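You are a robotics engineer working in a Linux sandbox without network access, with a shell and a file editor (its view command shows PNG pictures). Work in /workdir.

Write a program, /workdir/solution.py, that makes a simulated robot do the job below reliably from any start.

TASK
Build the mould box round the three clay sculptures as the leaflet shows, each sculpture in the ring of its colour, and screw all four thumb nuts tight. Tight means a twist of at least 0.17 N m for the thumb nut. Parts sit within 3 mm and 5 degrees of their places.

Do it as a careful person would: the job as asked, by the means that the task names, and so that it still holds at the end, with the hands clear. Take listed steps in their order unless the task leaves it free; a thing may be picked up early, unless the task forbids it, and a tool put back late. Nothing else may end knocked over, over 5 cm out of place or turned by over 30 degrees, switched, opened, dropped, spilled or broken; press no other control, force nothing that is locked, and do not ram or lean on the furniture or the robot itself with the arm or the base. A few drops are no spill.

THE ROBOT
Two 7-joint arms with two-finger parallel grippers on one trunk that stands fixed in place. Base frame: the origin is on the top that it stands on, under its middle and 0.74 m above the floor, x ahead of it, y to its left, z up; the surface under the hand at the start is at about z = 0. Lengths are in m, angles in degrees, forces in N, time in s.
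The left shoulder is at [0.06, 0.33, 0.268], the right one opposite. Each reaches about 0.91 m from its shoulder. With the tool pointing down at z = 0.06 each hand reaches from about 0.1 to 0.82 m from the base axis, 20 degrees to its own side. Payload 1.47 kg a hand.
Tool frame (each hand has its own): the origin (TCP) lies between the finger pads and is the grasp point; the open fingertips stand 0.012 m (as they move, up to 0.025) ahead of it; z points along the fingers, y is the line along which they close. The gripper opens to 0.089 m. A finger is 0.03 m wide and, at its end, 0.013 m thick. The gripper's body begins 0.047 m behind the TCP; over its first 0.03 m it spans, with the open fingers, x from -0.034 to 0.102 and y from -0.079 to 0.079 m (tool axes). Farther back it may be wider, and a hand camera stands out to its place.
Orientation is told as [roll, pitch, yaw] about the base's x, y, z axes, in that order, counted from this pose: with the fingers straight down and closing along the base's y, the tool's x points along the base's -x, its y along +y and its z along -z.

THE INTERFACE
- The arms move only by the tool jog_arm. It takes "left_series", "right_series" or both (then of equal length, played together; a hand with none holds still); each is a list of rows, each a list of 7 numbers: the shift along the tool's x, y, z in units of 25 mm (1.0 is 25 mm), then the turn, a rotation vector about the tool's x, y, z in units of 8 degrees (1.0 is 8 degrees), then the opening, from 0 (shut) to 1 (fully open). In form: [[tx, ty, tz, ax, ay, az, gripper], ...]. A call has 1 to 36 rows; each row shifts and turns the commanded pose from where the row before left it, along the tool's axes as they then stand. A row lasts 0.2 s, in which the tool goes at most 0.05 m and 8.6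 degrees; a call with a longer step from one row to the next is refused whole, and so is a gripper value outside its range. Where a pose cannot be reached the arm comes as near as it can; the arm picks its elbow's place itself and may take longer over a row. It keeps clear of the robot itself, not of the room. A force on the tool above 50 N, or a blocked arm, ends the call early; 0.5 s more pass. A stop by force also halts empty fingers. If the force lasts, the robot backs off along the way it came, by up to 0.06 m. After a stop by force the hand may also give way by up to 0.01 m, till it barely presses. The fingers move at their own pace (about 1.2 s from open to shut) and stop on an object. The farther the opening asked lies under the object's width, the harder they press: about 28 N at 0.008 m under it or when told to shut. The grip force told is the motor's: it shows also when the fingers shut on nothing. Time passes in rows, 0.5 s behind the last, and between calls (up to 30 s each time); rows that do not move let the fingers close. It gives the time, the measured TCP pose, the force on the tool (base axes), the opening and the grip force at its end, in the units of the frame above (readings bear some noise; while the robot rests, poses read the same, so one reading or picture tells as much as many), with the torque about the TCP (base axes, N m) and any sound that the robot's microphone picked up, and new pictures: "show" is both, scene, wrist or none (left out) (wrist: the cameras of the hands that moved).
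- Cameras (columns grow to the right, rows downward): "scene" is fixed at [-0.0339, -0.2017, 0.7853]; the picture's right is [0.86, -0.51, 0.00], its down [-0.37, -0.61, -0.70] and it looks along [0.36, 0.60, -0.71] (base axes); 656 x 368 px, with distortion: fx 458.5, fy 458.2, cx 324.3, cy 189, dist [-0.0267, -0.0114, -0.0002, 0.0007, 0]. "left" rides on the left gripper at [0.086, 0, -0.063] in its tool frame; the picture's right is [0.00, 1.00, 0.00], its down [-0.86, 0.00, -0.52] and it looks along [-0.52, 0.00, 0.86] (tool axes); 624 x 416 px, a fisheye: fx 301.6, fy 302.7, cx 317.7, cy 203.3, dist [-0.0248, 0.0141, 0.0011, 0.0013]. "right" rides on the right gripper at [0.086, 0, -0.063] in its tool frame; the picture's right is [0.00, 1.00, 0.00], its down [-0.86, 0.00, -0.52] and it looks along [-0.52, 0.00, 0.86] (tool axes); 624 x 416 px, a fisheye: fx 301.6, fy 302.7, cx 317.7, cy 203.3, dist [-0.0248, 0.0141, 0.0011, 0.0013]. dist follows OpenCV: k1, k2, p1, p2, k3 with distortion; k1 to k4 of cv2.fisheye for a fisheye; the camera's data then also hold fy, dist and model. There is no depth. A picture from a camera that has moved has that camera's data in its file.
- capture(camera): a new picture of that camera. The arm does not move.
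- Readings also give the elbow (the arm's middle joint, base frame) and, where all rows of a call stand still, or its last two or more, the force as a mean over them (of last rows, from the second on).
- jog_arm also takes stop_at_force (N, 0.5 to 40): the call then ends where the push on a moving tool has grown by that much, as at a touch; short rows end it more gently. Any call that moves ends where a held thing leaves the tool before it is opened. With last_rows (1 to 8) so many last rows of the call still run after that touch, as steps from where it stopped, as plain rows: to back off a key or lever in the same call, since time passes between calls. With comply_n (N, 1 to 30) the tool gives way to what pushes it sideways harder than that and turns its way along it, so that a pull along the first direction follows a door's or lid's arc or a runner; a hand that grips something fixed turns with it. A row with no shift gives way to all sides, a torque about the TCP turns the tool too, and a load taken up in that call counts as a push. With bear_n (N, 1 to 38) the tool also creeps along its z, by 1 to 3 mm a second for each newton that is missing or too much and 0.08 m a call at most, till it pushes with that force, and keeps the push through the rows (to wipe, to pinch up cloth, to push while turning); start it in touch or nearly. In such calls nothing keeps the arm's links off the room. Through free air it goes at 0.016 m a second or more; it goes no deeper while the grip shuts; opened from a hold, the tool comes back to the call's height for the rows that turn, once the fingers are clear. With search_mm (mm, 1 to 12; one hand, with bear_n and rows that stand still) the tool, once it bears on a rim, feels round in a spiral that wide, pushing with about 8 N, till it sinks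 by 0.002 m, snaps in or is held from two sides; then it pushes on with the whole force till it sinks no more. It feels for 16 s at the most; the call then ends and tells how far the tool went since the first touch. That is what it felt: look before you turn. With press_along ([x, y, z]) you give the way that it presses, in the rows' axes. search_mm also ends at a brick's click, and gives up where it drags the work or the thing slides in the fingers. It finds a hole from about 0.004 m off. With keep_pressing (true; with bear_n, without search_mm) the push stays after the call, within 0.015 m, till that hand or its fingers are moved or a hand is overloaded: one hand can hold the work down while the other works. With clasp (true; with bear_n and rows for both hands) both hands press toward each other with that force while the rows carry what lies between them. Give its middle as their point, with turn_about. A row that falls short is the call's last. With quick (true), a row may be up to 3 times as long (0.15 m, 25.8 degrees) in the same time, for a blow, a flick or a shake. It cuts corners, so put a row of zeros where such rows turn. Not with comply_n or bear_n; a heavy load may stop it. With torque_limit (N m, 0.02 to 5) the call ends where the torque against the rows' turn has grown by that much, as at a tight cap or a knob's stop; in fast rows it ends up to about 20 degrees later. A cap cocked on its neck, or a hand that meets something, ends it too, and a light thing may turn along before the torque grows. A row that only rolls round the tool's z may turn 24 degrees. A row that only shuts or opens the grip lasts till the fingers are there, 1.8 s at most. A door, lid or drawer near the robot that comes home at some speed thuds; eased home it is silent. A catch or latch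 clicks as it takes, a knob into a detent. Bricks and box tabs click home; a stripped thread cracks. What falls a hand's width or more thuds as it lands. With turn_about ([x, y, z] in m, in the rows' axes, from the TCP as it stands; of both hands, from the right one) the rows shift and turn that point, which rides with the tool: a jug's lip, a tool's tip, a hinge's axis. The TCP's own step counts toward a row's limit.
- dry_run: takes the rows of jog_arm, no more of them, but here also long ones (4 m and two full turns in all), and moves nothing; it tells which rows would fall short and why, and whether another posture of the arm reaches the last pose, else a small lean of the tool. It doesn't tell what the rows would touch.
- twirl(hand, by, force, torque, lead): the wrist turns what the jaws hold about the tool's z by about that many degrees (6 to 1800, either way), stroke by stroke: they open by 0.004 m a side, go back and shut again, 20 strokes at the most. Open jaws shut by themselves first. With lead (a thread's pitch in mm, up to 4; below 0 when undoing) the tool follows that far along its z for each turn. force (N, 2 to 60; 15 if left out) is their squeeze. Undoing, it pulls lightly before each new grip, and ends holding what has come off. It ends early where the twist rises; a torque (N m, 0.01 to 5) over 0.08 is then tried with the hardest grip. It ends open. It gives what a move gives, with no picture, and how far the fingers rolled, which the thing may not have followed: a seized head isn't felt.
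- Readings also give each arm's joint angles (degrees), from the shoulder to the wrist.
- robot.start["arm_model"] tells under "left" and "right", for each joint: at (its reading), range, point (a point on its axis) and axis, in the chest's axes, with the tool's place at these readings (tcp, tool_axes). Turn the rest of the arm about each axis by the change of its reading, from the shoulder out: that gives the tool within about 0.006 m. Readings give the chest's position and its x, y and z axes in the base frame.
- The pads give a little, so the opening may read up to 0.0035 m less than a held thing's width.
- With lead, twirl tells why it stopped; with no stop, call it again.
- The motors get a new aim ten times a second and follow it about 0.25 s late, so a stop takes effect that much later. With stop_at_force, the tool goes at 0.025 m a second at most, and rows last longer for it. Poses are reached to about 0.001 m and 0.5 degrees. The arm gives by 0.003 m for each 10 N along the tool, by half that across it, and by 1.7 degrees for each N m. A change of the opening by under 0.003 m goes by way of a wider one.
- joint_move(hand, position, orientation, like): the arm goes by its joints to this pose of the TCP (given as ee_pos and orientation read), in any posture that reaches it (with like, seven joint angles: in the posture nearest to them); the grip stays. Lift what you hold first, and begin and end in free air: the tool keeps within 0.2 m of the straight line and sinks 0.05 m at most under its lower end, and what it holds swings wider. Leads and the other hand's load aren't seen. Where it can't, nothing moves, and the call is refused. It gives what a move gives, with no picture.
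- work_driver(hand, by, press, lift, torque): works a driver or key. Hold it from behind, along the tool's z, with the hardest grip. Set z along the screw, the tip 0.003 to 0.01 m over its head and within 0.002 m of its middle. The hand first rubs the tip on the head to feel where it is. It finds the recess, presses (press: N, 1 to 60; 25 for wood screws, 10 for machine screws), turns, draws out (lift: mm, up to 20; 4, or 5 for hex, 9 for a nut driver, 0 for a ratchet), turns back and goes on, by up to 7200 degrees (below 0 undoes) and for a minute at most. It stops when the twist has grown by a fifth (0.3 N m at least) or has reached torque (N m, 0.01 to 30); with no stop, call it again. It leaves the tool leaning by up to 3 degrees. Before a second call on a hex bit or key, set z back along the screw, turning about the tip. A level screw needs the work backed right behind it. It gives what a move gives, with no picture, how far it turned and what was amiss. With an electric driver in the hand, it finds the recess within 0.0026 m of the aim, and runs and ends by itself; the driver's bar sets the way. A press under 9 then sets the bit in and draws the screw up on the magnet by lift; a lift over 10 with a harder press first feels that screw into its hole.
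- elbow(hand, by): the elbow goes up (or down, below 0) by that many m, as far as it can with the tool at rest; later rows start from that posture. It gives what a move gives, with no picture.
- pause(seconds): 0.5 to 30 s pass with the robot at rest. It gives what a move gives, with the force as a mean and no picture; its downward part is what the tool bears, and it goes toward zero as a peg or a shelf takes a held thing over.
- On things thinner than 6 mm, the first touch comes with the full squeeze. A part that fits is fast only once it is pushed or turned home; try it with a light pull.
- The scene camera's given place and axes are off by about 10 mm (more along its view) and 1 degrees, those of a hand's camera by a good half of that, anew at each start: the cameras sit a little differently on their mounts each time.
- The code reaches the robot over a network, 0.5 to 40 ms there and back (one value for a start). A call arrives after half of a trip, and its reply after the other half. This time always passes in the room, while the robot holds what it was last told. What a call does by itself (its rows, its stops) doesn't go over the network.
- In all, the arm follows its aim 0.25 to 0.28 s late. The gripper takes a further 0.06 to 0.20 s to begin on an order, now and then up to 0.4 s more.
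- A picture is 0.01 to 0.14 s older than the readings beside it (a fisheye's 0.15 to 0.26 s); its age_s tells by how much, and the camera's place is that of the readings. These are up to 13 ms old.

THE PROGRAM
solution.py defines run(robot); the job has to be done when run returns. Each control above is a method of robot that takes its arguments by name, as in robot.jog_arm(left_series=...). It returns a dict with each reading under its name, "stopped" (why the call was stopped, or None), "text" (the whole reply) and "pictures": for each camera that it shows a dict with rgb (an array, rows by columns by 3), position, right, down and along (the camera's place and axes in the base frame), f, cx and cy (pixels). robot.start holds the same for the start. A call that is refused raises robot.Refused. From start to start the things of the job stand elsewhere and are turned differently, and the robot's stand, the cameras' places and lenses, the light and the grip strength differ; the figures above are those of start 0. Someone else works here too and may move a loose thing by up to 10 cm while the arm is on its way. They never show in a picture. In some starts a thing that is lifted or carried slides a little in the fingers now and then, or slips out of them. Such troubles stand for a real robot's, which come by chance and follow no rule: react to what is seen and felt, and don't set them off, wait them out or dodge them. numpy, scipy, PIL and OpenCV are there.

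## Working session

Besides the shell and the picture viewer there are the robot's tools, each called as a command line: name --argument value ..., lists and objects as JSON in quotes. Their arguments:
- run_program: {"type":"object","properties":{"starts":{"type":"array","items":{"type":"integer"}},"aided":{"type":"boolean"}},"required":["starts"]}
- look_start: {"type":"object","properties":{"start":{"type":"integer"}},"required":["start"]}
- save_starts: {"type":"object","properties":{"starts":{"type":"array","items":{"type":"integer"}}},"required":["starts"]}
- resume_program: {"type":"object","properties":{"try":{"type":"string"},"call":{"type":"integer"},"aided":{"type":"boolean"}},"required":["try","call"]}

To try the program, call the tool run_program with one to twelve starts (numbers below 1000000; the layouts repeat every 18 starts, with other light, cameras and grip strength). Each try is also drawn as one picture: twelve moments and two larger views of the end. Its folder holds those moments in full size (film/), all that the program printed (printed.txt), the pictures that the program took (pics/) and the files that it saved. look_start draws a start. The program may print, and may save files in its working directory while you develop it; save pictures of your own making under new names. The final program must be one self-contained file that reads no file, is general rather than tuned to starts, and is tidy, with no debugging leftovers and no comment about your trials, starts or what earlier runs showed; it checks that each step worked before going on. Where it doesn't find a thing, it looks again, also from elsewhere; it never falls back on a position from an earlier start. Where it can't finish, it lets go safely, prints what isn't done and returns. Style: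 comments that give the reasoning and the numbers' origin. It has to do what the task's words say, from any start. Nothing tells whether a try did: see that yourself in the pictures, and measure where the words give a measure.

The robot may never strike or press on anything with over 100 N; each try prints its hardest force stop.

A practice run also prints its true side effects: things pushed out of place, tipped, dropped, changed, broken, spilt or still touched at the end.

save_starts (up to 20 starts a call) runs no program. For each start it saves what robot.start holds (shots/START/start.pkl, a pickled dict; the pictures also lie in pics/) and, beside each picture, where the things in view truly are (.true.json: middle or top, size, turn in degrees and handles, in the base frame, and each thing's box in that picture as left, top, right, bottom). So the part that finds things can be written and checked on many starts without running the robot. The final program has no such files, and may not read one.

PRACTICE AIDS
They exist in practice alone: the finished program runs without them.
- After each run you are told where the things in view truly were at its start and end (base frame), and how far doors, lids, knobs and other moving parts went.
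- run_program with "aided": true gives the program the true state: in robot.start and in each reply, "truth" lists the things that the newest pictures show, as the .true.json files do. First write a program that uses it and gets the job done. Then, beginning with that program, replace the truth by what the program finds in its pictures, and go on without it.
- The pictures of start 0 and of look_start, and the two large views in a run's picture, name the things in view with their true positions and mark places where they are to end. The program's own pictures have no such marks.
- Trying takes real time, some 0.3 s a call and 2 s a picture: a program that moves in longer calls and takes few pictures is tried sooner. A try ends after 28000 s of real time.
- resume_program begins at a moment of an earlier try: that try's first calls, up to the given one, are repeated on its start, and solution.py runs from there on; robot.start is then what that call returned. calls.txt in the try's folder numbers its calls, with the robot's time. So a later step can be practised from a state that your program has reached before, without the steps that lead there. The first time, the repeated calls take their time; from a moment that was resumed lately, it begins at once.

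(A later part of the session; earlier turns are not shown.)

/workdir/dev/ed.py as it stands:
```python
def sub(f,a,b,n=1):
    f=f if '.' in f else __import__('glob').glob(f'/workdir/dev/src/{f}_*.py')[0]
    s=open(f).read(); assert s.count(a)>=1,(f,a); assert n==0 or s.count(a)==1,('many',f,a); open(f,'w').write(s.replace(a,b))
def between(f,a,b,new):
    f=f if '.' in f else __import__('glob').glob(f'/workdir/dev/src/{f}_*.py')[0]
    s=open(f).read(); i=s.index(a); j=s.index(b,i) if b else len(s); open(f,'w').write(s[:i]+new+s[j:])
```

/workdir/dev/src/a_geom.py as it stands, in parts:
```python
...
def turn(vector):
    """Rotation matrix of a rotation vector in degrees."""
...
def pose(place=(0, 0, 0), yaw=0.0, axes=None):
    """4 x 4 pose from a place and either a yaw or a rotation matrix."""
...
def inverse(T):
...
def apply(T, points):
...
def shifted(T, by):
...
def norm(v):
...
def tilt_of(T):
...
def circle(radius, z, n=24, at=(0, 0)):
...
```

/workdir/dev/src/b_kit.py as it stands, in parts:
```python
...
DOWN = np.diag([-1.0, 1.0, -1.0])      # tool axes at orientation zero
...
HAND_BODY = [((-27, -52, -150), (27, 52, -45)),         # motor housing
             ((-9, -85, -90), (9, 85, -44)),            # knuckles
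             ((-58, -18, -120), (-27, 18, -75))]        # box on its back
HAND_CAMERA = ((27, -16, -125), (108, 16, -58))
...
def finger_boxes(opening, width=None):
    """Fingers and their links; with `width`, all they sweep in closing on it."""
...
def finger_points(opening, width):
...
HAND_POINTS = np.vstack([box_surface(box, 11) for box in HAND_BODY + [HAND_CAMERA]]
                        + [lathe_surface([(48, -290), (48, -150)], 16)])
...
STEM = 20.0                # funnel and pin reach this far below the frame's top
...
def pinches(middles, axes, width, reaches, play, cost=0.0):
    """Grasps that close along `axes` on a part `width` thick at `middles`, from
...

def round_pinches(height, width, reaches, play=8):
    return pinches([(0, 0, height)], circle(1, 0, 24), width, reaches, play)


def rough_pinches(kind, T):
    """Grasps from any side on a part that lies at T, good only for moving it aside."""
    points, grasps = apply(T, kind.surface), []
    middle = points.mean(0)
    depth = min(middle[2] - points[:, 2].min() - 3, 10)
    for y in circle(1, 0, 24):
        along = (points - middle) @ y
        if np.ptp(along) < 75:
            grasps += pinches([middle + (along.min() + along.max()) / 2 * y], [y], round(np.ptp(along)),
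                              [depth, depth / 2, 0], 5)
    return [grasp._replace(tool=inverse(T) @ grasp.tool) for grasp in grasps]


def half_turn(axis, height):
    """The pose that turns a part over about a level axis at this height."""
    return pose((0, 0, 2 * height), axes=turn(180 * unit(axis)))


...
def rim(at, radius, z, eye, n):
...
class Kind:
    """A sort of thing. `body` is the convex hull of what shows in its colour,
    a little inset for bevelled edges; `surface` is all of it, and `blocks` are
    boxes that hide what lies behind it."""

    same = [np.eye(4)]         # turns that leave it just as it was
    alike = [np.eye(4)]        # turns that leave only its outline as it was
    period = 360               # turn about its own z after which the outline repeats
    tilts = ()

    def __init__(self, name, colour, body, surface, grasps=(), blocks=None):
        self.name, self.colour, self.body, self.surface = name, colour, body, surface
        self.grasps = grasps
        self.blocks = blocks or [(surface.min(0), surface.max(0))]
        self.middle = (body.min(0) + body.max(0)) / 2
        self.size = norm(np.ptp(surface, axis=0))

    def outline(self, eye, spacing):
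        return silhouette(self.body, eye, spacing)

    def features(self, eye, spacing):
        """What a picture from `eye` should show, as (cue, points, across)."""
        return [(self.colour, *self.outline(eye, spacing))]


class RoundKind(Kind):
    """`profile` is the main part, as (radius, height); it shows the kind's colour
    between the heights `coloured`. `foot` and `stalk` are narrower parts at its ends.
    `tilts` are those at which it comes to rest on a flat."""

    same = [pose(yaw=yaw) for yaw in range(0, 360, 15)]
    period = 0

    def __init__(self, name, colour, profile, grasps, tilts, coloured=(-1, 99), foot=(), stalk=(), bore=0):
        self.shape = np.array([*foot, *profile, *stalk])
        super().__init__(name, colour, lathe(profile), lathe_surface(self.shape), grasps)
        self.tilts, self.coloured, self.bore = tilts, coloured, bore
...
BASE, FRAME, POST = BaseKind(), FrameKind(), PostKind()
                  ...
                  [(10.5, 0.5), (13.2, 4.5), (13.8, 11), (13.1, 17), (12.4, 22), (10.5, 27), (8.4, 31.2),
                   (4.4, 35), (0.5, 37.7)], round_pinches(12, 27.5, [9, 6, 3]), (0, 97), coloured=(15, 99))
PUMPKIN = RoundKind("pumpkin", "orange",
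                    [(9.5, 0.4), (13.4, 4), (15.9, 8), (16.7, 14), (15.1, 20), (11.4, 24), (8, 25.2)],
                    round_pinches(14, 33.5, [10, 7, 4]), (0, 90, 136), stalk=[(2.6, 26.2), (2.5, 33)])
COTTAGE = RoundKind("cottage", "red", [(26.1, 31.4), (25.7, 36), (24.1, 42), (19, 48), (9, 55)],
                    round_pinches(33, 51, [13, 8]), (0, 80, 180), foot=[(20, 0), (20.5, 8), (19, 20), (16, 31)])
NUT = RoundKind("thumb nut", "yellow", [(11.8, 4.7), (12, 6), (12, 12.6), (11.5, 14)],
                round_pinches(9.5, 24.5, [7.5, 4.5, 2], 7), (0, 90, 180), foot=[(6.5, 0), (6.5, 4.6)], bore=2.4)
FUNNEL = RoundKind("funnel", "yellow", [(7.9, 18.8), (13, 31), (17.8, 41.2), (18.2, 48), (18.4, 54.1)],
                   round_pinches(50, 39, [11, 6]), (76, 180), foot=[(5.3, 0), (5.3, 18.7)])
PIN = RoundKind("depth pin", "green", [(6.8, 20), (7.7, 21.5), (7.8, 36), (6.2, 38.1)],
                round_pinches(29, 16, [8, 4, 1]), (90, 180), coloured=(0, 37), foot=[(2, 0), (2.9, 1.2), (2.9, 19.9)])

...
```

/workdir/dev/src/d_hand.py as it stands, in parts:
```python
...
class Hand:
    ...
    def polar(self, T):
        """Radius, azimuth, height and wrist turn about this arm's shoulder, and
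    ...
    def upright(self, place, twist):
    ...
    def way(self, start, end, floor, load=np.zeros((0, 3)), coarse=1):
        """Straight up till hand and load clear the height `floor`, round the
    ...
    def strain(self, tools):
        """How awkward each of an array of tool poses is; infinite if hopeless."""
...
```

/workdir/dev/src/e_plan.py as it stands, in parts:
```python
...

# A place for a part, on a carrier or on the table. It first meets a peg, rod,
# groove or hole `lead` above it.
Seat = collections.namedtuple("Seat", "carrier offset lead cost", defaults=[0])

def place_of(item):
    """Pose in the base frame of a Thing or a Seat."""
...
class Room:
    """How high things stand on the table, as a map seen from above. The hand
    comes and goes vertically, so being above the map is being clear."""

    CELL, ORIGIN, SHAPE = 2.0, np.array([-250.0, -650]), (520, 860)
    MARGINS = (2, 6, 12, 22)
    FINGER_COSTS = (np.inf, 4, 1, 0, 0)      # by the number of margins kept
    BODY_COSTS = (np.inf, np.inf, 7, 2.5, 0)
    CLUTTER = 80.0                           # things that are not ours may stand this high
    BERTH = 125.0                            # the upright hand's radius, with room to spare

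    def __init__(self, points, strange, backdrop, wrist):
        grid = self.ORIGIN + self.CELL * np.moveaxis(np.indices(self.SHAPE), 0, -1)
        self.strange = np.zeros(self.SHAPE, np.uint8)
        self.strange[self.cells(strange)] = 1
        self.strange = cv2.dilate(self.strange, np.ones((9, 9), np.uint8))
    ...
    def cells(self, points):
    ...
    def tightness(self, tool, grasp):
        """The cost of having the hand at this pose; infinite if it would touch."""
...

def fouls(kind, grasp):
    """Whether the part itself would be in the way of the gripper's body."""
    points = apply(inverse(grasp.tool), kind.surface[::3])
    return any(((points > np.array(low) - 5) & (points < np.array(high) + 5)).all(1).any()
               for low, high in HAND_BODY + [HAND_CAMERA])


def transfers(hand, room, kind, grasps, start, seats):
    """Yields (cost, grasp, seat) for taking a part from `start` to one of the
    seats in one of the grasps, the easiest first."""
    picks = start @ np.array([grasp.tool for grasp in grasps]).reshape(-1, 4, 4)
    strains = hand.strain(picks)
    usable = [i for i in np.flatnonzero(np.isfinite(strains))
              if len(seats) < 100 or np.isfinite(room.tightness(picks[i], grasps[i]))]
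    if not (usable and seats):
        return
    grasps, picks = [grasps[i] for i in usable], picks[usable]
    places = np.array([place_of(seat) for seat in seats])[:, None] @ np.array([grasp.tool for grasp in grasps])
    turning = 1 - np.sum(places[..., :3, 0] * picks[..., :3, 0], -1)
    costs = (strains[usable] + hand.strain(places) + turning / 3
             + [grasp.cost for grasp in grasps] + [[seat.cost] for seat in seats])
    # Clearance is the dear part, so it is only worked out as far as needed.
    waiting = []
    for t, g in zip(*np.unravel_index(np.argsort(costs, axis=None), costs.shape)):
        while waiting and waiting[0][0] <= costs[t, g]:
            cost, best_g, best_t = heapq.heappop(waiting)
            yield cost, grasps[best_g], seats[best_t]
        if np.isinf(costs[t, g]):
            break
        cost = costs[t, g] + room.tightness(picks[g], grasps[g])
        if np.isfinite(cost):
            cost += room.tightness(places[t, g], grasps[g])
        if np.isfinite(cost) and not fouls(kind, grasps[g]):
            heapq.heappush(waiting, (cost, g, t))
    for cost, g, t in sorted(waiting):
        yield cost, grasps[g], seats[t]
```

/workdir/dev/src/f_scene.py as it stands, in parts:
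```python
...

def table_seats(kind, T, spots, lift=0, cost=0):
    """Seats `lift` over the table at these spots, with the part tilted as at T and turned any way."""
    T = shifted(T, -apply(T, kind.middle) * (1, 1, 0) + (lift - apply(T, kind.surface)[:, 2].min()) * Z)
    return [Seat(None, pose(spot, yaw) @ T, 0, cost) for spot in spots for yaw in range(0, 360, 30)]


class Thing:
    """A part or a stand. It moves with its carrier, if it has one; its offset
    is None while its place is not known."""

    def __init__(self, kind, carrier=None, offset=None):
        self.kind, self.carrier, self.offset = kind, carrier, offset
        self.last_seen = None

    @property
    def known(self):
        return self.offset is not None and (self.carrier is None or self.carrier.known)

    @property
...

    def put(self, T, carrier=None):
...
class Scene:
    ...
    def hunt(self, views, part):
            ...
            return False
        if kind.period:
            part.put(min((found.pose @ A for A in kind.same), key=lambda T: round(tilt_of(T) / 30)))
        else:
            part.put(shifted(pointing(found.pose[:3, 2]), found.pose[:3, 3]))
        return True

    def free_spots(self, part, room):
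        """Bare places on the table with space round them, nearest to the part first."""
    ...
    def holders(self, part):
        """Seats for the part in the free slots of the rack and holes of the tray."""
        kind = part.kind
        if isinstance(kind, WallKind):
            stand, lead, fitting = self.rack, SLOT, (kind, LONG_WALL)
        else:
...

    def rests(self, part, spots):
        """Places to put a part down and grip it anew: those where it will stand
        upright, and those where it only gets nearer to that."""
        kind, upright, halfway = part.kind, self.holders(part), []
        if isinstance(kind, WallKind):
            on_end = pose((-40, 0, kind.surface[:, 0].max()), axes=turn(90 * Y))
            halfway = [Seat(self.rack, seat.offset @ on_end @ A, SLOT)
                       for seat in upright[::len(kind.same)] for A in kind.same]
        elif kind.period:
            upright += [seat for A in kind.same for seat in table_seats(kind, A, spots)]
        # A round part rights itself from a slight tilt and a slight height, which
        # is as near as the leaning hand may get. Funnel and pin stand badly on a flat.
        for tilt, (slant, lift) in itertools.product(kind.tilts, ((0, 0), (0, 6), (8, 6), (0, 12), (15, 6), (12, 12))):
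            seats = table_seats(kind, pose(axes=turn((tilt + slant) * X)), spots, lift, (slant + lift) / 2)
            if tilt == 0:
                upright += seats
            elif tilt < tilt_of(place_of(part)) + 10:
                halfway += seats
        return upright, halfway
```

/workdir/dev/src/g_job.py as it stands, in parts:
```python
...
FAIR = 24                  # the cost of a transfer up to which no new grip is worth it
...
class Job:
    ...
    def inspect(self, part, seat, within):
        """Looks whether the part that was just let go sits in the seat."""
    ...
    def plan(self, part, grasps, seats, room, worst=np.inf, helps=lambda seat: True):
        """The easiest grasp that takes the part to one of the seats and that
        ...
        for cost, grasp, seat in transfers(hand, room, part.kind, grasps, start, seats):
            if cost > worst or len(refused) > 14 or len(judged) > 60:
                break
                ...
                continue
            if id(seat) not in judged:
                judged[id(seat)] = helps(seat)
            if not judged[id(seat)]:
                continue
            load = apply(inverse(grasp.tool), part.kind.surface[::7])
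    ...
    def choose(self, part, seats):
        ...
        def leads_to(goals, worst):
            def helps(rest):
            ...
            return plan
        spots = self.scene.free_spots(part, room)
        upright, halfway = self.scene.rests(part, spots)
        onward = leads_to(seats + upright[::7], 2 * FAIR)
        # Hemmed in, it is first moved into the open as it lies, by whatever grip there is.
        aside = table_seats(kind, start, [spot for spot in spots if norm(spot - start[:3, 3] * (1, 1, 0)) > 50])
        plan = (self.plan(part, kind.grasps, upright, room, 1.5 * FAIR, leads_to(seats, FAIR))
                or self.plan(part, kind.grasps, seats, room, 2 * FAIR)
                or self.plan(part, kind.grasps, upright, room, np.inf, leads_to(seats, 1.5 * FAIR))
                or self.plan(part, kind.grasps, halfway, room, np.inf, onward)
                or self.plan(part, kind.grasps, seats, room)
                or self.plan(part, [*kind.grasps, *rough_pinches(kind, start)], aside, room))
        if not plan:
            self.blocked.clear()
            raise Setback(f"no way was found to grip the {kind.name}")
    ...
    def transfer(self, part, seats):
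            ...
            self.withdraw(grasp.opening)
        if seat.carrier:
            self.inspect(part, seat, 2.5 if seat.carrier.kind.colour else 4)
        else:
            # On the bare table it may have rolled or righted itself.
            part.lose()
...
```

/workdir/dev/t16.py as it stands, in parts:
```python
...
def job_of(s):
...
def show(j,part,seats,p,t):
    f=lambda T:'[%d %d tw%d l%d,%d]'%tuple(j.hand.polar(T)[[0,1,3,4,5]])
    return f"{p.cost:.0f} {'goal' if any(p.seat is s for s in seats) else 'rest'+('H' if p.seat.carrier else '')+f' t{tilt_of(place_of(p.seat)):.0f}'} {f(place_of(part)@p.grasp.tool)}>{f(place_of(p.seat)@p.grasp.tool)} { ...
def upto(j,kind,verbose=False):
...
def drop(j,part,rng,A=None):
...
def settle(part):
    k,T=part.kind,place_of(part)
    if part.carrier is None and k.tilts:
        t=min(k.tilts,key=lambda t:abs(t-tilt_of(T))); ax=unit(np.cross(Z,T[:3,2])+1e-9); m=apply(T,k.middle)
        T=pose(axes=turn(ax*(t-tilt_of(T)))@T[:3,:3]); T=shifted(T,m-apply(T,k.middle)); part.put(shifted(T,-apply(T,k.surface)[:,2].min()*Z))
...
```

```bash
cd /workdir/dev; cat > e7.py <<'E'
from ed import *
sub('e','BODY_COSTS = (np.inf, np.inf, 7, 2.5, 0)','BODY_COSTS = (np.inf, 18, 7, 2.5, 0)')
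sub('b','''    for y in circle(1, 0, 24):
        along''','''    for y in circle(1, 0, 48):
        along''')
E
python3 e7.py; python3 - <<'E'
from t16 import *
for s in (8,13,14,15,16,17): print('layout',s); upto(job_of(s),None,True)
E
```

```text
layout 8
    acorn 17 goal [145 -55 tw-178 l0,14]>[267 11 tw-94 l-14,1] 0s
    pumpkin 11 goal [214 -42 tw-131 l-5,5]>[240 19 tw-207 l3,6] 1s
    cottage 32 rest t0 [113 9 tw-162 l-6,21]>[145 64 tw-184 l1,22] 1s
    thumb nut 13 goal [294 -12 tw-272 l14,0]>[192 7 tw-180 l0,14] 1s
layout 13
    acorn 9 goal [507 -73 tw-160 l0,0]>[436 -48 tw-150 l0,0] 1s
    corner post 11 goal [717 -58 tw-218 l-9,-11]>[484 -49 tw-44 l10,10] 0s
    short wall 13 goal [162 -12 tw-256 l21,5]>[450 -53 tw-130 l-17,14] 0s
    short wall 20 restH t0 [136 -30 tw-238 l25,15]>[173 -23 tw-245 l27,12] 0s
layout 14
    acorn 10 goal [265 -68 tw-142 l0,0]>[305 12 tw-215 l0,0] 1s
    cottage 11 goal [143 -10 tw-168 l-2,14]>[324 26 tw-304 l12,-8] 0s
layout 15
    acorn 10 goal [247 -70 tw-196 l0,0]>[286 14 tw-195 l0,0] 1s
    pumpkin 12 goal [178 -64 tw-181 l0,14]>[250 20 tw-186 l1,14] 0s
layout 16
    acorn 9 goal [287 -57 tw-179 l0,0]>[300 12 tw-202 l0,0] 1s
    pumpkin 9 goal [214 -33 tw-142 l-4,5]>[266 19 tw-194 l1,7] 0s
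    cottage 12 goal [125 -33 tw-187 l2,22]>[300 27 tw-292 l20,-8] 0s
layout 17
    acorn 14 goal [173 -79 tw-164 l-4,14]>[245 16 tw-81 l-14,-2] 0s
    pumpkin 21 goal [120 -75 tw-173 l-2,22]>[215 22 tw-207 l10,20] 0s
```

```bash
cd /workdir/dev; (timeout 560 python3 t16.py ACORN,PUMPKIN,COTTAGE "range(6)" > /tmp/a.txt 2>&1 &) ; timeout 560 python3 t16.py POST,SHORT_WALL,LONG_WALL,FRAME "range(5)" > /tmp/b.txt 2>&1; sleep 5; cat /tmp/a.txt /tmp/b.txt
```

```text
ACORN 0 [207. 175.  13.] t97: 4 rest t97 [219 -45 tw-142 l0,0]>[371 -50 tw-159 l0,0] 1s | 43 rest t15 [357 -51 tw-158 l16,-41]>[310 -59 tw-180 l0,37] 1s | 9 goal [298 -59 tw-180 l0,7]>[235 17 tw-94 l-7,0] 0s
ACORN 1 [175. 235.  13.] t97: 15 rest t97 [155 -41 tw-63 l20,10]>[369 -56 tw-108 l21,-7] 2s | 39 rest t0 [363 -55 tw-331 l17,-32]>[374 -71 tw-228 l-44,-39] 1s | 10 goal [387 -73 tw-181 l0,0]>[305 10 tw-215 l0,0] 0s
ACORN 2 [204. 234.  13.] t97: 10 rest t97 [174 -34 tw-182 l0,7]>[368 -66 tw-180 l0,7] 2s | 31 rest t8 [368 -65 tw-119 l-25,14]>[382 -73 tw-226 l-43,-40] 1s | 10 goal [396 -75 tw-179 l0,0]>[232 15 tw-217 l0,0] 0s
ACORN 3 [ 77. 145.  13.] t97: 16 rest t97 [182 -85 tw-150 l-3,6]>[348 -59 tw-180 l0,6] 2s | 30 rest t8 [357 -59 tw-180 l0,29]>[367 -76 tw-223 l-40,-43] 1s | 13 goal [382 -78 tw-161 l0,0]>[261 11 tw-203 l0,0] 0s
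ACORN 4 [142. 288.  13.] t97: 25 rest t97 [106 -29 tw-187 l3,29]>[195 -64 tw-182 l1,29] 1s | 8 rest t97 [188 -65 tw-218 l5,6]>[327 -67 tw-202 l3,7] 1s | 40 rest t15 [311 -66 tw-203 l-17,-40]>[356 -60 tw-179 l0,37] 1s | 9 goal [343 -60 tw-179 l0,7]>[287 15 tw-93 l-7,0] 0s
ACORN 5 [ 89. 193.  13.] t97: 50 rest t15 [139 -78 tw-192 l4,21]>[347 -74 tw-225 l-42,-42] 1s | 14 goal [366 -76 tw-163 l-4,14]>[212 18 tw-108 l-14,4] 0s
PUMPKIN 0 [159. 339.  16.] t136: NONE 1s
PUMPKIN 1 [141. 259.  17.] t90: NONE 1s
POST 0 [431. 370.  11.] t90: 26 rest t180 [356 9 tw-54 l-6,-4]>[439 -44 tw-105 l79,-21] 1s | 5 goal [445 -42 tw-107 l0,0]>[245 50 tw-232 l0,0] 0s
POST 1 [216. 319.  11.] t90: 14 rest t90 [158 -3 tw-176 l0,7]>[234 -58 tw-181 l0,7] 1s | 23 rest t180 [261 -59 tw-188 l2,14]>[359 -63 tw-206 l-33,-66] 1s | 5 goal [378 -64 tw-205 l0,0]>[324 2 tw-192 l0,0] 0s
POST 2 [416. 355.  11.] t90: 30 rest t0 [349 8 tw-75 l-7,-1]>[444 -44 tw-105 l79,-22] 1s | 2 goal [450 -41 tw-108 l0,0]>[251 48 tw-235 l0,0] 0s
POST 3 [420. 446.  11.] t90: 27 rest t90 [370 16 tw-129 l23,-18]>[174 -45 tw-66 l27,11] 1s | 24 rest t180 [190 -48 tw-222 l10,11]>[319 -68 tw-291 l-69,27] 1s | 5 goal [312 -72 tw-107 l0,0]>[242 43 tw-220 l0,0] 0s
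POST 4 [155. 372.  11.] t90: 37 rest t90 [112 22 tw-202 l11,27]>[197 -59 tw-180 l0,29] 1s | 24 rest t180 [210 -65 tw-219 l9,11]>[214 -56 tw-123 l62,-40] 1s | 5 goal [226 -52 tw-217 l0,0]>[308 6 tw-189 l0,0] 0s
SHORT_WALL 0 [123. 529.   3.] t90: 23 rest t90 [208 72 tw-46 l0,0]>[515 64 tw-188 l0,0] 0s | 14 rest t90 [515 64 tw-188 l0,0]>[550 61 tw-185 l0,0] 0s | 14 rest t90 [581 61 tw-185 l0,0]>[552 69 tw-193 l0,0] 0s | 14 rest t90 [552 69 tw-193 l0,0]>[548 60 tw-185 l0,0] 0s | 14 rest t90 [516 61 tw-185 l0,0]>[370 15 tw-139 l0,0] 0s
SHORT_WALL 1 [142. 522.   3.] t90: 19 rest t90 [227 73 tw-131 l0,0]>[298 84 tw-202 l0,0] 0s | 16 rest t90 [298 84 tw-202 l0,0]>[370 88 tw-175 l0,0] 0s | 14 rest t90 [370 88 tw-175 l0,0]>[412 85 tw-203 l0,0] 0s | 14 rest t90 [384 87 tw-205 l0,0]>[429 87 tw-175 l0,0] 0s | 14 rest t90 [460 87 tw-175 l0,0]>[370 88 tw-175 l0,0] 0s
SHORT_WALL 2 [100. 528.   3.] t90: 21 rest t90 [211 70 tw-68 l0,0]>[338 84 tw-173 l0,0] 0s | 14 rest t90 [370 85 tw-173 l0,0]>[415 85 tw-173 l0,0] 0s | 14 rest t90 [415 85 tw-173 l0,0]>[459 86 tw-174 l0,0] 0s | 14 rest t90 [491 86 tw-175 l0,0]>[403 87 tw-176 l0,0] 0s | 14 rest t90 [372 87 tw-176 l0,0]>[417 87 tw-176 l0,0] 0s
SHORT_WALL 3 [ 51. 623.   3.] t90: 18 rest t90 [292 91 tw-237 l0,0]>[294 87 tw-173 l0,0] 1s | 17 rest t90 [325 88 tw-174 l0,0]>[280 87 tw-173 l0,0] 0s | 17 rest t90 [280 87 tw-173 l0,0]>[325 88 tw-174 l0,0] 0s | 17 rest t90 [325 88 tw-174 l0,0]>[280 87 tw-173 l0,0] 0s | 17 rest t90 [280 87 tw-173 l0,0]>[325 88 tw-174 l0,0] 0s
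SHORT_WALL 4 [ 59. 717.   3.] t90: 15 rest t90 [386 90 tw-230 l0,0]>[432 87 tw-198 l0,0] 0s | 14 rest t90 [462 86 tw-197 l0,0]>[418 89 tw-169 l0,0] 0s | 14 rest t90 [387 88 tw-169 l0,0]>[432 87 tw-168 l0,0] 0s | 14 rest t90 [463 88 tw-169 l0,0]>[418 89 tw-169 l0,0] 0s | 14 rest t90 [387 88 tw-169 l0,0]>[432 87 tw-168 l0,0] 0s
LONG_WALL 0 [100. 506.   3.] t90: 23 rest t90 [231 84 tw-156 l0,0]>[394 -70 tw-180 l0,0] 1s | 14 rest t90 [394 -70 tw-180 l0,0]>[484 -71 tw-180 l0,0] 1s | 14 rest t90 [426 -71 tw-180 l0,0]>[521 -71 tw-180 l0,0] 1s | 14 rest t90 [579 -71 tw-180 l0,0]>[491 -71 tw-180 l0,0] 1s | 14 rest t90 [433 -71 tw-180 l0,0]>[528 -71 tw-180 l0,0] 1s
LONG_WALL 1 [187. 514.   3.] t90: 31 restH t90 [251 67 tw-125 l0,0]>[415 59 tw-69 l84,30] 0s | 24 goal [370 59 tw-159 l23,-63]>[277 30 tw-130 l-17,14] 0s
LONG_WALL 2 [250. 825.   3.] t90: 30 restH t90 [540 75 tw-102 l0,0]>[394 54 tw-52 l71,54] 0s | 25 restH t180 [353 53 tw-141 l42,-52]>[437 61 tw-149 l-11,19] 0s | 4 goal [404 58 tw-146 l0,0]>[290 25 tw-122 l0,0] 0s
LONG_WALL 3 [ 68. 546.   3.] t90: 30 restH t90 [264 80 tw-207 l0,0]>[382 62 tw-221 l-59,-67] 0s | 26 restH t180 [369 55 tw-124 l49,-34]>[376 57 tw-306 l24,-17] 0s | 4 goal [410 63 tw-132 l0,0]>[306 22 tw-109 l0,0] 0s
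LONG_WALL 4 [141. 518.   3.] t90: 21 rest t90 [204 66 tw-165 l0,0]>[387 -68 tw-180 l0,0] 0s | 14 rest t90 [445 -68 tw-180 l0,0]>[533 -69 tw-178 l0,0] 1s | 37 restH t90 [416 -69 tw-178 l0,-7]>[386 59 tw-249 l77,28] 0s | 30 restH t0 [343 59 tw-159 l23,-63]>[441 64 tw-164 l-6,21] 0s | 1 goal [381 61 tw-161 l0,0]>[238 30 tw-123 l0,0] 0s
FRAME 0 [592. 743.   4.] t180: 6 rest t180 [679 42 tw-189 l0,0]>[399 -57 tw-179 l0,0] 0s | 4 rest t180 [399 -57 tw-179 l0,0]>[458 -55 tw-180 l0,0] 0s | 4 rest t180 [458 -55 tw-180 l0,0]>[396 -58 tw-178 l0,0] 0s | 4 rest t180 [396 -58 tw-178 l0,0]>[459 -56 tw-179 l0,0] 0s | 4 rest t180 [459 -56 tw-179 l0,0]>[521 -55 tw-181 l0,0] 0s
FRAME 1 [620. 737.   4.] t180: 5 rest t180 [644 34 tw-247 l0,0]>[429 -63 tw-179 l0,0] 0s | 4 rest t180 [429 -63 tw-179 l0,0]>[537 -61 tw-181 l0,0] 0s | 4 rest t180 [537 -61 tw-181 l0,0]>[475 -63 tw-179 l0,0] 0s | 4 rest t180 [475 -63 tw-179 l0,0]>[540 -61 tw-181 l0,0] 0s | 4 rest t180 [540 -61 tw-181 l0,0]>[483 -63 tw-179 l0,0] 0s
FRAME 2 [632. 800.   4.] t180: 10 rest t180 [661 38 tw-251 l0,0]>[444 -60 tw-182 l0,0] 0s | 5 rest t180 [416 -49 tw-103 l0,0]>[530 -46 tw-166 l0,0] 0s | 5 rest t180 [530 -46 tw-166 l0,0]>[575 -57 tw-185 l0,0] 0s | 4 rest t180 [575 -67 tw-175 l0,0]>[555 -61 tw-180 l0,0] 0s | 4 rest t180 [555 -61 tw-180 l0,0]>[642 -63 tw-179 l0,0] 0s
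FRAME 3 [375. 823.   4.] t0: 5 goal [577 52 tw-186 l0,0]>[299 18 tw-105 l0,0] 0s
FRAME 4 [614. 679.   4.] t180: 10 rest t180 [633 38 tw-158 l0,0]>[424 -45 tw-164 l0,0] 0s | 5 rest t180 [394 -58 tw-240 l0,0]>[441 -83 tw-185 l0,0] 0s | 4 rest t180 [441 -83 tw-185 l0,0]>[454 -58 tw-180 l0,0] 0s | 4 rest t180 [454 -58 tw-180 l0,0]>[531 -58 tw-181 l0,0] 0s | 4 rest t180 [531 -58 tw-181 l0,0]>[474 -59 tw-179 l0,0] 0s
```

```bash
cd /workdir/dev; cat /tmp/a.txt | tail -n +9; pgrep -fa t16; cat > e7.py <<'E'
from ed import *
between('f','''        if isinstance(kind, WallKind):
            on_end''','''        # A round part rights''','''        if kind.period:
            upright += [seat for A in kind.same for seat in table_seats(kind, A, spots, cost=4)]
        if kind.period and kind is not POST:
            # What lies flat is gripped across its edges, and so can only be stood on end.
            ends = [pose(axes=turn(angle * Y)) @ A for angle in (90, -90) for A in kind.same[::3]]
            halfway = [seat for T in ends for seat in table_seats(kind, T, spots)]
''')
sub('g','''        onward = leads_to(seats + upright[::7], 2 * FAIR)
''','''        some_upright, some_halfway = self.scene.rests(part, spots[::4])
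        onward = seats + some_upright
''')
sub('g','''halfway, room, np.inf, onward)''','''halfway, room, np.inf, leads_to(onward, 2 * FAIR))''')
sub('g','''                or self.plan(part, [*kind.grasps, *rough_pinches(kind, start)], aside, room))''','''                or self.plan(part, [*kind.grasps, *rough_pinches(kind, start)], aside, room, np.inf,
                             leads_to(onward + some_halfway, 2 * FAIR)))''')
sub('g','''        if seat.carrier:
            self.inspect(part, seat, 2.5 if seat.carrier.kind.colour else 4)
        else:
            # On the bare table it may have rolled or righted itself.''','''        if seat.carrier or part.kind.period:
            self.inspect(part, seat, 2.5 if any(seat is goal for goal in seats) else 4)
        else:
            # On the bare table a round part may have rolled or righted itself.''')
E
python3 e7.py; cat > t17.py <<'E'
from t16 import *
kind=globals()[sys.argv[1]]; n=int(sys.argv[2]); rng=np.random.default_rng(n); j=job_of(n%18); part,seats=upto(j,kind); drop(j,part,rng)
room=j.scene.room(part); T=place_of(part); h=j.hand
raw=[cv2.dilate(room.heights,cv2.getStructuringElement(cv2.MORPH_ELLIPSE,(2*k+1,2*k+1))) for k in range(0,8)]
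print(h.polar(T)[:2]); out=[]
for g in rough_pinches(kind,T):
    P=T@g.tool; st=h.strain(P); p=h.polar(P)
    if tilt_of(P@pose(axes=DOWN))<80:
        H=apply(P,HAND_POINTS)-6*Z; F=apply(P,finger_points(g.opening,g.width))
        m=lambda Q:2*sum((Q[:,2]>=r[room.cells(Q)]).all() for r in raw)-2
        if m(H)>=0 and m(F)>=0: out.append((-min(m(H),m(F)*2),str((p.round()[[0,3,4,5]],round(float(st),1),'fingers',int(m(F)),'body',int(m(H)),float(room.tightness(P,g))))))
for o in sorted(out)[:8]: print(o[1])
E
python3 t17.py PUMPKIN 0; python3 t17.py PUMPKIN 1
```

```text
PUMPKIN 2 [108. 220.  16.] t136: 13 rest t136 [126 -66 tw-180 l0,22]>[266 -67 tw-179 l0,22] 10s | 1 rest t136 [258 -67 tw-179 l0,0]>[374 -67 tw-179 l0,0] 9s | 1 rest t136 [374 -67 tw-179 l0,0]>[435 -65 tw-182 l0,0] 9s | 1 rest t136 [435 -65 tw-182 l0,0]>[521 -67 tw-179 l0,0] 9s | 1 rest t136 [521 -67 tw-179 l0,0]>[435 -66 tw-181 l0,0] 9s
PUMPKIN 3 [ 28. 214.  17.] t90: 29 rest t0 [128 -101 tw-134 l-26,26]>[249 -74 tw-225 l-37,-36] 2s | 9 goal [259 -76 tw-103 l-7,1]>[227 19 tw-196 l2,7] 0s
PUMPKIN 4 [280. 317.  16.] t136: 11 rest t136 [220 -3 tw-206 l0,0]>[273 -60 tw-179 l0,0] 2s | 1 rest t136 [273 -60 tw-179 l0,0]>[350 -58 tw-181 l0,0] 8s | 1 rest t136 [350 -58 tw-181 l0,0]>[424 -58 tw-181 l0,0] 8s | 1 rest t136 [424 -58 tw-181 l0,0]>[363 -61 tw-178 l0,0] 8s | 1 rest t136 [363 -61 tw-178 l0,0]>[429 -59 tw-180 l0,0] 8s
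PUMPKIN 5 [202. 273.  16.] t136: 12 rest t136 [155 -21 tw-180 l0,7]>[236 -57 tw-175 l0,7] 2s | 1 rest t136 [234 -57 tw-182 l0,0]>[357 -58 tw-181 l0,0] 9s | 1 rest t136 [357 -58 tw-181 l0,0]>[250 -59 tw-180 l0,0] 9s | 1 rest t136 [250 -59 tw-180 l0,0]>[333 -61 tw-178 l0,0] 8s | 1 rest t136 [333 -61 tw-178 l0,0]>[410 -60 tw-179 l0,0] 9s
1713 timeout 560 python3 t16.py ACORN,PUMPKIN,COTTAGE range(6)
[107.34   6.48]
(array([ 105., -185.,    2.,   22.]), 8.6, 'fingers', 2, 'body', 0, inf)
(array([ 105., -199.,    7.,   21.]), 9.2, 'fingers', 0, 'body', 0, inf)
(array([ 107., -185.,    2.,   22.]), 8.1, 'fingers', 6, 'body', 0, inf)
[100.31 -47.05]
(array([ 115., -135.,  -16.,   16.]), 9.8, 'fingers', 0, 'body', 6, inf)
```

```bash
cd /workdir/dev; pkill -f t16.py; cat > e7.py <<'E'
from ed import *
between('f','    def rests(self',None,'''    def rests(self, part, spots):
        """Places to put a part down and grip it anew: a list of those where it will
        stand upright, then lists of those where it is ever further from that."""
        kind = part.kind
        rests = [self.holders(part)]
        if kind.period:
            rests[0] += [seat for A in kind.same for seat in table_seats(kind, A, spots, cost=4)]
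            # What lies flat is gripped across its edges, and so can only be stood on end.
            ends = [pose(axes=turn(angle * Y)) @ A for angle in (90, -90) for A in kind.same[::3]]
            rests.append([seat for T in ends for seat in table_seats(kind, T, spots)])
        # A round part rights itself from a slight tilt and a slight height, which
        # is as near as the leaning hand may get.
        for tilt in kind.tilts:
            seats = [seat for slant, lift in ((0, 0), (0, 6), (8, 6), (0, 12), (15, 6), (12, 12)) for seat in
                     table_seats(kind, pose(axes=turn((tilt + slant) * X)), spots, lift, (slant + lift) / 2)]
            if tilt == 0:
                rests[0] += seats
            elif tilt < tilt_of(place_of(part)) - 20:
                rests.append(seats)
        return rests
''')
between('g','        spots = self.scene.free_spots(part, room)\n        upright','        if not plan:','''        spots = self.scene.free_spots(part, room)
        rests, samples = self.scene.rests(part, spots), self.scene.rests(part, spots[::4])
        plan = (self.plan(part, kind.grasps, rests[0], room, 1.5 * FAIR, leads_to(seats, FAIR))
                or self.plan(part, kind.grasps, seats, room, 1.5 * FAIR))
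        for stage, places in enumerate(rests):
            plan = plan or self.plan(part, kind.grasps, places, room, 2 * FAIR,
                                     leads_to(sum(samples[:stage], seats), 2 * FAIR))
        # Hemmed in, it is first moved into the open as it lies, by whatever grip there is.
        aside = table_seats(kind, start, [spot for spot in spots if norm(spot - start[:3, 3] * (1, 1, 0)) > 50])
        plan = (plan or self.plan(part, [*kind.grasps, *rough_pinches(kind, start)], aside, room, np.inf,
                                  leads_to(sum(samples, seats), 1.8 * FAIR))
                or self.plan(part, kind.grasps, sum(rests, seats), room, np.inf, leads_to(sum(samples, seats), np.inf)))
''')
sub('t16.py','''f=lambda T:'[%d %d tw%d l%d,%d]'%tuple(j.hand.polar(T)[[0,1,3,4,5]])''','''f=lambda T:'%d'%tilt_of(T@pose(axes=DOWN))''')
sub('t16.py',''' {time.time()-t:.0f}s"''','''"+(f' {time.time()-t:.0f}s' if time.time()-t>4 else '')''')
E
python3 e7.py; (timeout 570 python3 t16.py PUMPKIN,COTTAGE,ACORN "range(2,9)" > /tmp/a.txt 2>&1 &) ; timeout 560 python3 t16.py SHORT_WALL,LONG_WALL,FRAME,NUT "range(6)" > /tmp/b.txt 2>&1; while pgrep -f t16.py >/dev/null; do sleep 2; done; cat /tmp/a.txt /tmp/b.txt
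```

```text
PUMPKIN 2 [108. 220.  16.] t136: 13 rest t136 22>22 | 18 rest t98 1>37 | 31 rest t0 52>37 | 8 goal 7>7
PUMPKIN 3 [ 28. 214.  17.] t90: 29 rest t0 37>52 | 9 goal 7>7
PUMPKIN 4 [280. 317.  16.] t136: 11 rest t136 0>0 | 13 rest t90 8>37 | 31 rest t15 15>60 | 8 goal 7>7
PUMPKIN 5 [202. 273.  16.] t136: 12 rest t136 7>7 | 15 rest t90 23>22 | 30 rest t0 52>37 | 10 goal 7>7
PUMPKIN 6 [183. 360.  16.] t136: NONE 1s
PUMPKIN 7 [236. 177.  16.] t136: 20 rest t90 1>45 | 26 rest t0 30>60 | 8 goal 7>7
PUMPKIN 8 [148. 150.  17.] t90: 4 rest t90 7>7 | 29 rest t15 15>60 | 8 goal 7>7
COTTAGE 2 [154. 283.  12.] t180: 17 rest t180 30>30 | 43 rest t95 44>42 6s | 40 rest t15 24>45 | 8 goal 7>7
COTTAGE 3 [211. 297.  28.] t80: 14 rest t80 15>15 | 20 rest t0 12>67 | 6 goal 7>7
COTTAGE 4 [178. 375.  28.] t80: 18 rest t80 15>15 | 32 rest t0 19>67 | 7 goal 7>7
COTTAGE 5 [181. 297.  28.] t80: 42 rest t0 35>45 | 8 goal 0>0
COTTAGE 6 [153. 436.  28.] t80: 11 rest t80 15>15 | 32 rest t0 42>37 | 7 goal 7>7
COTTAGE 7 [246. 275.  12.] t180: 4 rest t180 7>7 | 30 rest t88 30>62 4s | 18 rest t0 12>67 | 7 goal 7>7
COTTAGE 8 [170. 458.  12.] t180: 7 rest t180 15>15 6s | 37 rest t80 37>62 | 45 rest t15 10>75 | 7 goal 7>7
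ACORN 2 [204. 234.  13.] t97: 10 rest t97 7>7 | 31 rest t8 29>59 | 10 goal 0>0
ACORN 3 [ 77. 145.  13.] t97: 10 rest t97 7>7 | 30 rest t8 29>59 | 10 goal 0>0
ACORN 4 [142. 288.  13.] t97: 25 rest t97 30>30 | 39 rest t8 29>59 | 9 goal 7>7
ACORN 5 [ 89. 193.  13.] t97: 13 rest t97 22>22 | 33 rest t8 29>59 | 13 goal 14>15
ACORN 6 [326.  76.  13.] t97: 4 rest t97 0>0 | 32 rest t15 22>60 | 12 goal 7>7
ACORN 7 [252. 287.  13.] t97: 8 rest t97 7>7 | 31 rest t8 29>59 | 12 goal 7>7
ACORN 8 [ 83. 167.  13.] t97: 9 rest t97 15>15 | 33 rest t8 29>59 | 10 goal 0>0
SHORT_WALL 0 [123. 529.   3.] t90: 41 rest t90 0>89 | 25 rest t0 22>67 | 1 goal 0>0
SHORT_WALL 1 [142. 522.   3.] t90: 36 rest t90 7>82 | 24 rest t180 30>59 | 4 goal 0>0
SHORT_WALL 2 [100. 528.   3.] t90: 40 rest t90 0>89 | 22 rest t0 15>75 | 10 goal 15>15
SHORT_WALL 3 [ 51. 623.   3.] t90: 36 rest t90 0>90 | 37 rest t180 0>89 | 6 goal 7>7
SHORT_WALL 4 [ 59. 717.   3.] t90: 33 rest t90 0>90 | 26 rest t180 37>52 | 4 goal 0>0
SHORT_WALL 5 [126. 522.   3.] t90: 41 rest t90 0>90 | 25 rest t180 30>59 | 4 goal 0>0
LONG_WALL 0 [100. 506.   3.] t90: 36 rest t90 0>90 | 24 rest t0 37>52 | 2 goal 0>0
LONG_WALL 1 [187. 514.   3.] t90: 31 rest t90 0>90 | 24 rest t0 37>52 | 2 goal 0>0
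LONG_WALL 2 [250. 825.   3.] t90: 29 rest t90 0>89 | 24 rest t180 37>52 | 5 goal 0>0
LONG_WALL 3 [ 68. 546.   3.] t90: 31 rest t90 0>90 | 24 rest t0 37>52 | 2 goal 0>0
LONG_WALL 4 [141. 518.   3.] t90: 34 rest t90 7>82 | 23 rest t180 37>52 | 5 goal 0>0
LONG_WALL 5 [ 78. 532.   3.] t90: 31 rest t90 0>89 | 24 rest t180 37>52 | 5 goal 0>0
FRAME 0 [592. 743.   4.] t180: 22 rest t90 0>90 | 25 goal 37>52
FRAME 1 [620. 737.   4.] t180: 22 rest t90 0>90 | 21 goal 45>45
FRAME 2 [632. 800.   4.] t180: 10 rest t180 0>0 | 22 rest t90 0>90 | 28 goal 37>52
FRAME 3 [375. 823.   4.] t0: 5 goal 0>0
FRAME 4 [614. 679.   4.] t180: 40 rest t90 0>90 | 22 goal 45>45
FRAME 5 [605. 695.   4.] t0: 8 goal 0>0
NUT 0 [246. 275.   9.] t0: 14 goal 7>7
NUT 1 [211. 317.   9.] t0: 18 goal 22>22
NUT 2 [377. 318.   5.] t180: NONE 1s
NUT 3 [193. 308.   9.] t0: NONE 1s
NUT 4 [217. 301.   5.] t180: NONE 3s
NUT 5 [284. 305.  12.] t90: NONE 1s
```

```bash
cd /workdir/dev; cat > e7.py <<'E'
from ed import *
sub('b','(0, 97), coloured','{0: 15, 97: 30}, coloured')
sub('b','(0, 90, 136), stalk','{0: 24, 90: 15, 136: 0}, stalk')
sub('b','(0, 80, 180), foot','{0: 24, 80: 20, 180: 0}, foot')
sub('b','''round_pinches(9.5, 24.5, [7.5, 4.5, 2], 7), (0, 90, 180), foot''','''round_pinches(9.5, 24.5, [7.5, 4.5, 2], 7) + round_pinches(6.5, 24.5, [2.5], 7, 4),
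                {0: 30, 42: 15, 90: 15, 180: 0}, foot''')
sub('b','(76, 180), foot','{76: 30, 180: 0}, foot')
sub('b','(90, 180), coloured','{90: 30, 180: 0}, coloured')
sub('b','`tilts` are those at which it comes to rest on a flat.','`tilts` has each tilt at which it comes to rest on a flat, and from how much\n    further over it settles back there.')
sub('b','    tilts = ()\n','    tilts = {}\n')
sub('b','''def round_pinches(height, width, reaches, play=8):
    return pinches([(0, 0, height)], circle(1, 0, 24), width, reaches, play)''','''def round_pinches(height, width, reaches, play=8, cost=0.0):
    return pinches([(0, 0, height)], circle(1, 0, 24), width, reaches, play, cost)''')
between('b','def rough_pinches','def half_turn','''def rough_pinches(kind, T):
    """Grasps from any side on a part that lies at T, good only for moving it aside.
    Those with a corner of the pads let the hand lean further over a low part."""
    points, grasps = apply(T, kind.surface), []
    middle = points.mean(0)
    depth = np.clip(middle[2] - points[:, 2].min() - 3, 3, 10)
    for y in circle(1, 0, 48):
        along = (points - middle) @ y
        if np.ptp(along) < 75:
            grasps += pinches([middle + (along.min() + along.max()) / 2 * y], [y], round(np.ptp(along)),
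                              [depth, 2], 5, 3)
    return [grasp._replace(tool=inverse(T) @ grasp.tool @ pose(x * X), cost=grasp.cost + abs(x) / 2)
            for grasp in grasps for x in (0, -9, 9)]


''')
between('f','''        rests = [self.holders(part)]''','''        if kind.period:''','''        rests = [self.holders(part)]
        # A stem that is halfway in its hole slides home, which spares the fingers the rim.
        rests[0] += [Seat(seat.carrier, shifted(seat.offset, 8 * Z), seat.lead - 8, 4)
                     for seat in rests[0] if seat.lead == STEM]
''')
between('f','''        for tilt in kind.tilts:
            seats''','''            if tilt == 0''','''        for tilt, most in kind.tilts.items():
            seats = [seat for slant in {0, most / 2, most} for lift in (0, 5, 10) for seat in
                     table_seats(kind, pose(axes=turn((tilt + slant) * X)), spots, lift, slant / 3 + lift / 2)]
''')
sub('g','''        if seat.carrier or part.kind.period:
            self.inspect(part, seat, 2.5 if any(seat is goal for goal in seats) else 4)
        else:
            # On the bare table a round part may have rolled or righted itself.''','''        done = any(seat is goal for goal in seats)
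        if done or part.kind.period:
            self.inspect(part, seat, 2.5 if done else 4)
        else:
            # At a rest a round part may have rolled, sunk or righted itself.''')
sub('t16.py','''    if part.carrier is None and k.tilts:
        t=min(k.tilts,key=lambda t:abs(t-tilt_of(T)));''','''    if part.carrier and k.tilts: part.put(place_of(min(JJ.scene.holders(part),key=lambda s:norm(place_of(s)[:3,3]-T[:3,3]))),part.carrier)
    elif k.tilts:
        t=max(t for t in k.tilts if t<=tilt_of(T)+1);''')
sub('t16.py','''    out=[]
''','''    global JJ; JJ=j
    out=[]
''')
sub('t16.py','range(5)','range(6)')
E
python3 e7.py; (timeout 570 python3 t16.py FUNNEL,PIN "range(8)" > /tmp/a.txt 2>&1 &) ; timeout 560 python3 t16.py NUT "range(2,18)" > /tmp/b.txt 2>&1; while pgrep -f t16.py >/dev/null; do sleep 2; done; cat /tmp/a.txt /tmp/b.txt
```

```text
FUNNEL 0 [204. 221.  16.] t76: 17 goal 16>60
FUNNEL 1 [206. 262.  16.] t76: 30 restH t0 14>75 | 0 goal 0>0
FUNNEL 2 [188. 291.  18.] t180: NONE 4s
FUNNEL 3 [150. 232.  16.] t76: 16 goal 23>52
FUNNEL 4 [288. 318.  18.] t180: NONE 5s
FUNNEL 5 [197. 296.  16.] t76: 19 goal 38>37
FUNNEL 6 [194. 276.  18.] t180: NONE 5s
FUNNEL 7 [197. 268.  18.] t180: NONE 4s
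PIN 0 [186. 145.   8.] t90: 28 restH t0 15>75 | 2 goal 0>0
PIN 1 [362.  84.   9.] t180: 4 rest t180 0>0 | 2 rest t180 0>0 8s | 2 rest t180 0>0 9s | 2 rest t180 0>0 9s | 2 rest t180 0>0 9s | 2 rest t180 0>0 8s
PIN 2 [195. 217.   9.] t180: 9 rest t180 7>7 4s | 2 rest t180 0>0 9s | 2 rest t180 0>0 9s | 2 rest t180 0>0 9s | 2 rest t180 0>0 9s | 2 rest t180 0>0 8s
PIN 3 [147. 162.   8.] t90: 28 restH t0 15>75 | 2 goal 0>0
PIN 4 [170. 201.   9.] t180: 31 rest t105 22>52 | 35 restH t0 15>75 | 2 goal 0>0
PIN 5 [197. 267.   8.] t90: 31 restH t0 22>67 | 2 goal 0>0
PIN 6 [194. 242.   9.] t180: 33 rest t105 22>52 | 28 restH t0 15>75 | 2 goal 0>0
PIN 7 [197. 233.   9.] t180: 29 rest t105 15>60 | 27 restH t0 15>75 | 2 goal 0>0
NUT 2 [373. 326.  12.] t90: 32 rest t57 0>33 | 12 goal 3>45
NUT 3 [197. 303.  11.] t42: NONE 2s
NUT 4 [217. 301.   5.] t180: 23 rest t180 22>22 | 34 rest t105 15>60 | 35 rest t57 7>40 | 12 goal 3>45
NUT 5 [281. 305.  11.] t42: NONE 2s
NUT 6 [410. 352.  11.] t42: 12 rest t42 0>0 | 11 goal 12>30
NUT 7 [226. 290.   5.] t180: 20 rest t180 7>7 | 33 rest t105 15>60 | 28 rest t15 22>52 5s | 3 goal 0>0
NUT 8 [397. 377.  11.] t42: 51 rest t42 30>30 | 15 goal 19>22
NUT 9 [381. 459.   5.] t180: 13 rest t180 7>7 6s | 38 rest t105 14>60 | 30 rest t30 0>60 | 3 goal 0>0
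NUT 10 [430. 430.   9.] t0: NONE 3s
NUT 11 [434. 382.  11.] t42: 39 rest t42 15>15 | 11 goal 12>30
NUT 12 [426. 350.  11.] t42: 32 rest t42 22>22 | 11 goal 12>30
NUT 13 [168.  39.   5.] t180: 7 rest t180 0>0 | 35 rest t105 15>60 | 17 rest t57 0>33 | 13 goal 4>37
NUT 14 [225. 313.   9.] t0: 14 goal 22>22
NUT 15 [310. 301.  12.] t90: 14 rest t90 0>0 | 29 rest t30 0>60 5s | 3 goal 0>0
NUT 16 [438. 389.   5.] t180: NONE 2s
NUT 17 [202. 189.   9.] t0: 7 goal 7>7
```

```bash
cd /workdir/dev; cat > e7.py <<'E'
from ed import *
sub('e','"carrier offset lead cost", defaults=[0])','"carrier offset lead cost settled", defaults=[0, None])')
between('e','# A place for a part','Seat = ','''# A place for a part, on a carrier or on the table. It first meets a peg, rod,
# groove or hole `lead` above it. If the part won't stay, `settled` is where it will.
''')
between('e','def fouls','def transfers','''def fouls(kind, grasp):
    """Whether the part itself would be in the way of the gripper."""
    points = apply(inverse(grasp.tool), kind.surface[::3])
    boxes = [np.add(box, [[-5], [5]]) for box in HAND_BODY + [HAND_CAMERA]]
    boxes += finger_boxes(grasp.opening, grasp.width + 4)
    return any(((points > low) & (points < high)).all(1).any() for low, high in boxes)


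''')
sub('b','round_pinches(50, 39, [11, 6]), {76: 30, 180: 0}, foot','round_pinches(50, 39, [11, 6]) + round_pinches(5, 10.6, [4], 8, 6),\n                   {76: 30, 180: 0}, foot')
between('f','def table_seats','class Thing:','''def table_seats(kind, T, spots, cost=0):
    """Seats on the table at these spots, with the part tilted as at T and turned any way."""
    T = shifted(T, -apply(T, kind.middle) * (1, 1, 0) - apply(T, kind.surface)[:, 2].min() * Z)
    return [Seat(None, pose(spot, yaw) @ T, 0, cost) for spot in spots for yaw in range(0, 360, 30)]


def short_of(seats, others, lift, cost):
    """Seats `lift` above the `others`, from which a part settles into the given ones."""
    return [Seat(other.carrier, shifted(other.offset, lift * Z), max(other.lead - lift, 0), cost, seat)
            for seat, other in zip(seats, others)]


''')
between('f','''        rests = [self.holders(part)]''','''        if kind.period:''','''        rests = [self.holders(part)]
        if kind in (FUNNEL, PIN):
            # A stem that is halfway in its hole slides home, which spares the fingers the rim.
            rests[0] += short_of(rests[0], rests[0], 8, 4)
''')
between('f','''            seats = [seat for slant in''','''            if tilt == 0''','''            slanted = {slant: table_seats(kind, pose(axes=turn((tilt + slant) * X)), spots)
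                       for slant in (0, most / 2, most)}
            seats = [seat for slant, lift in itertools.product(slanted, (0, 5, 10))
                     for seat in short_of(slanted[0], slanted[slant], lift, slant / 3 + lift / 2)]
''')
sub('g','''            if id(seat) not in judged:
                judged[id(seat)] = helps(seat)
            if not judged[id(seat)]:
                continue''','''            rest = seat.settled or seat
            if id(rest) not in judged:
                judged[id(rest)] = helps(rest)
            if not judged[id(rest)]:
                continue''')
sub('g','len(judged) > 60','len(judged) > 100')
E
python3 e7.py; python3 t16.py FUNNEL "(2,4,6)" &  python3 t16.py PIN "(1,2)"; wait; cat > t17.py <<'E'
from t16 import *
ims=[]
for n in eval(sys.argv[2]):
    kind=globals()[sys.argv[1]]; rng=np.random.default_rng(n); j=job_of(n%18); part,seats=upto(j,kind); drop(j,part,rng)
    room=j.scene.room(part); T=place_of(part); im=cv2.cvtColor(np.uint8(np.clip(room.heights*1.5+30,0,255)),cv2.COLOR_GRAY2BGR)
    c=room.cells(apply(T,kind.surface)); im[c]=(0,255,255); a,b=c[0][0],c[1][0]
    ims.append(cv2.resize(im[a-70:a+70,b-70:b+70][::-1,::-1],None,fx=2,fy=2))
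cv2.imwrite('../v/a.png',np.hstack(ims))
E
python3 t17.py NUT 3,5,10,16
```

```text
FUNNEL 2 [188. 291.  18.] t180: 16 rest t180 22>22 4s | 35 rest t106 29>44 | 32 restH t0 16>60 | 0 goal 0>0
PIN 1 [362.  84.   9.] t180: 4 rest t180 0>0 | 35 rest t120 0>60 | 28 restH t0 15>75 | 2 goal 0>0
FUNNEL 4 [288. 318.  18.] t180: 31 rest t91 60>29 | 35 goal 14>75
FUNNEL 6 [194. 276.  18.] t180: 46 rest t106 22>55 | 20 goal 31>45
PIN 2 [195. 217.   9.] t180: 9 rest t180 7>7 5s | 35 rest t120 0>60 | 48 restH t0 15>75 | 2 goal 0>0
```

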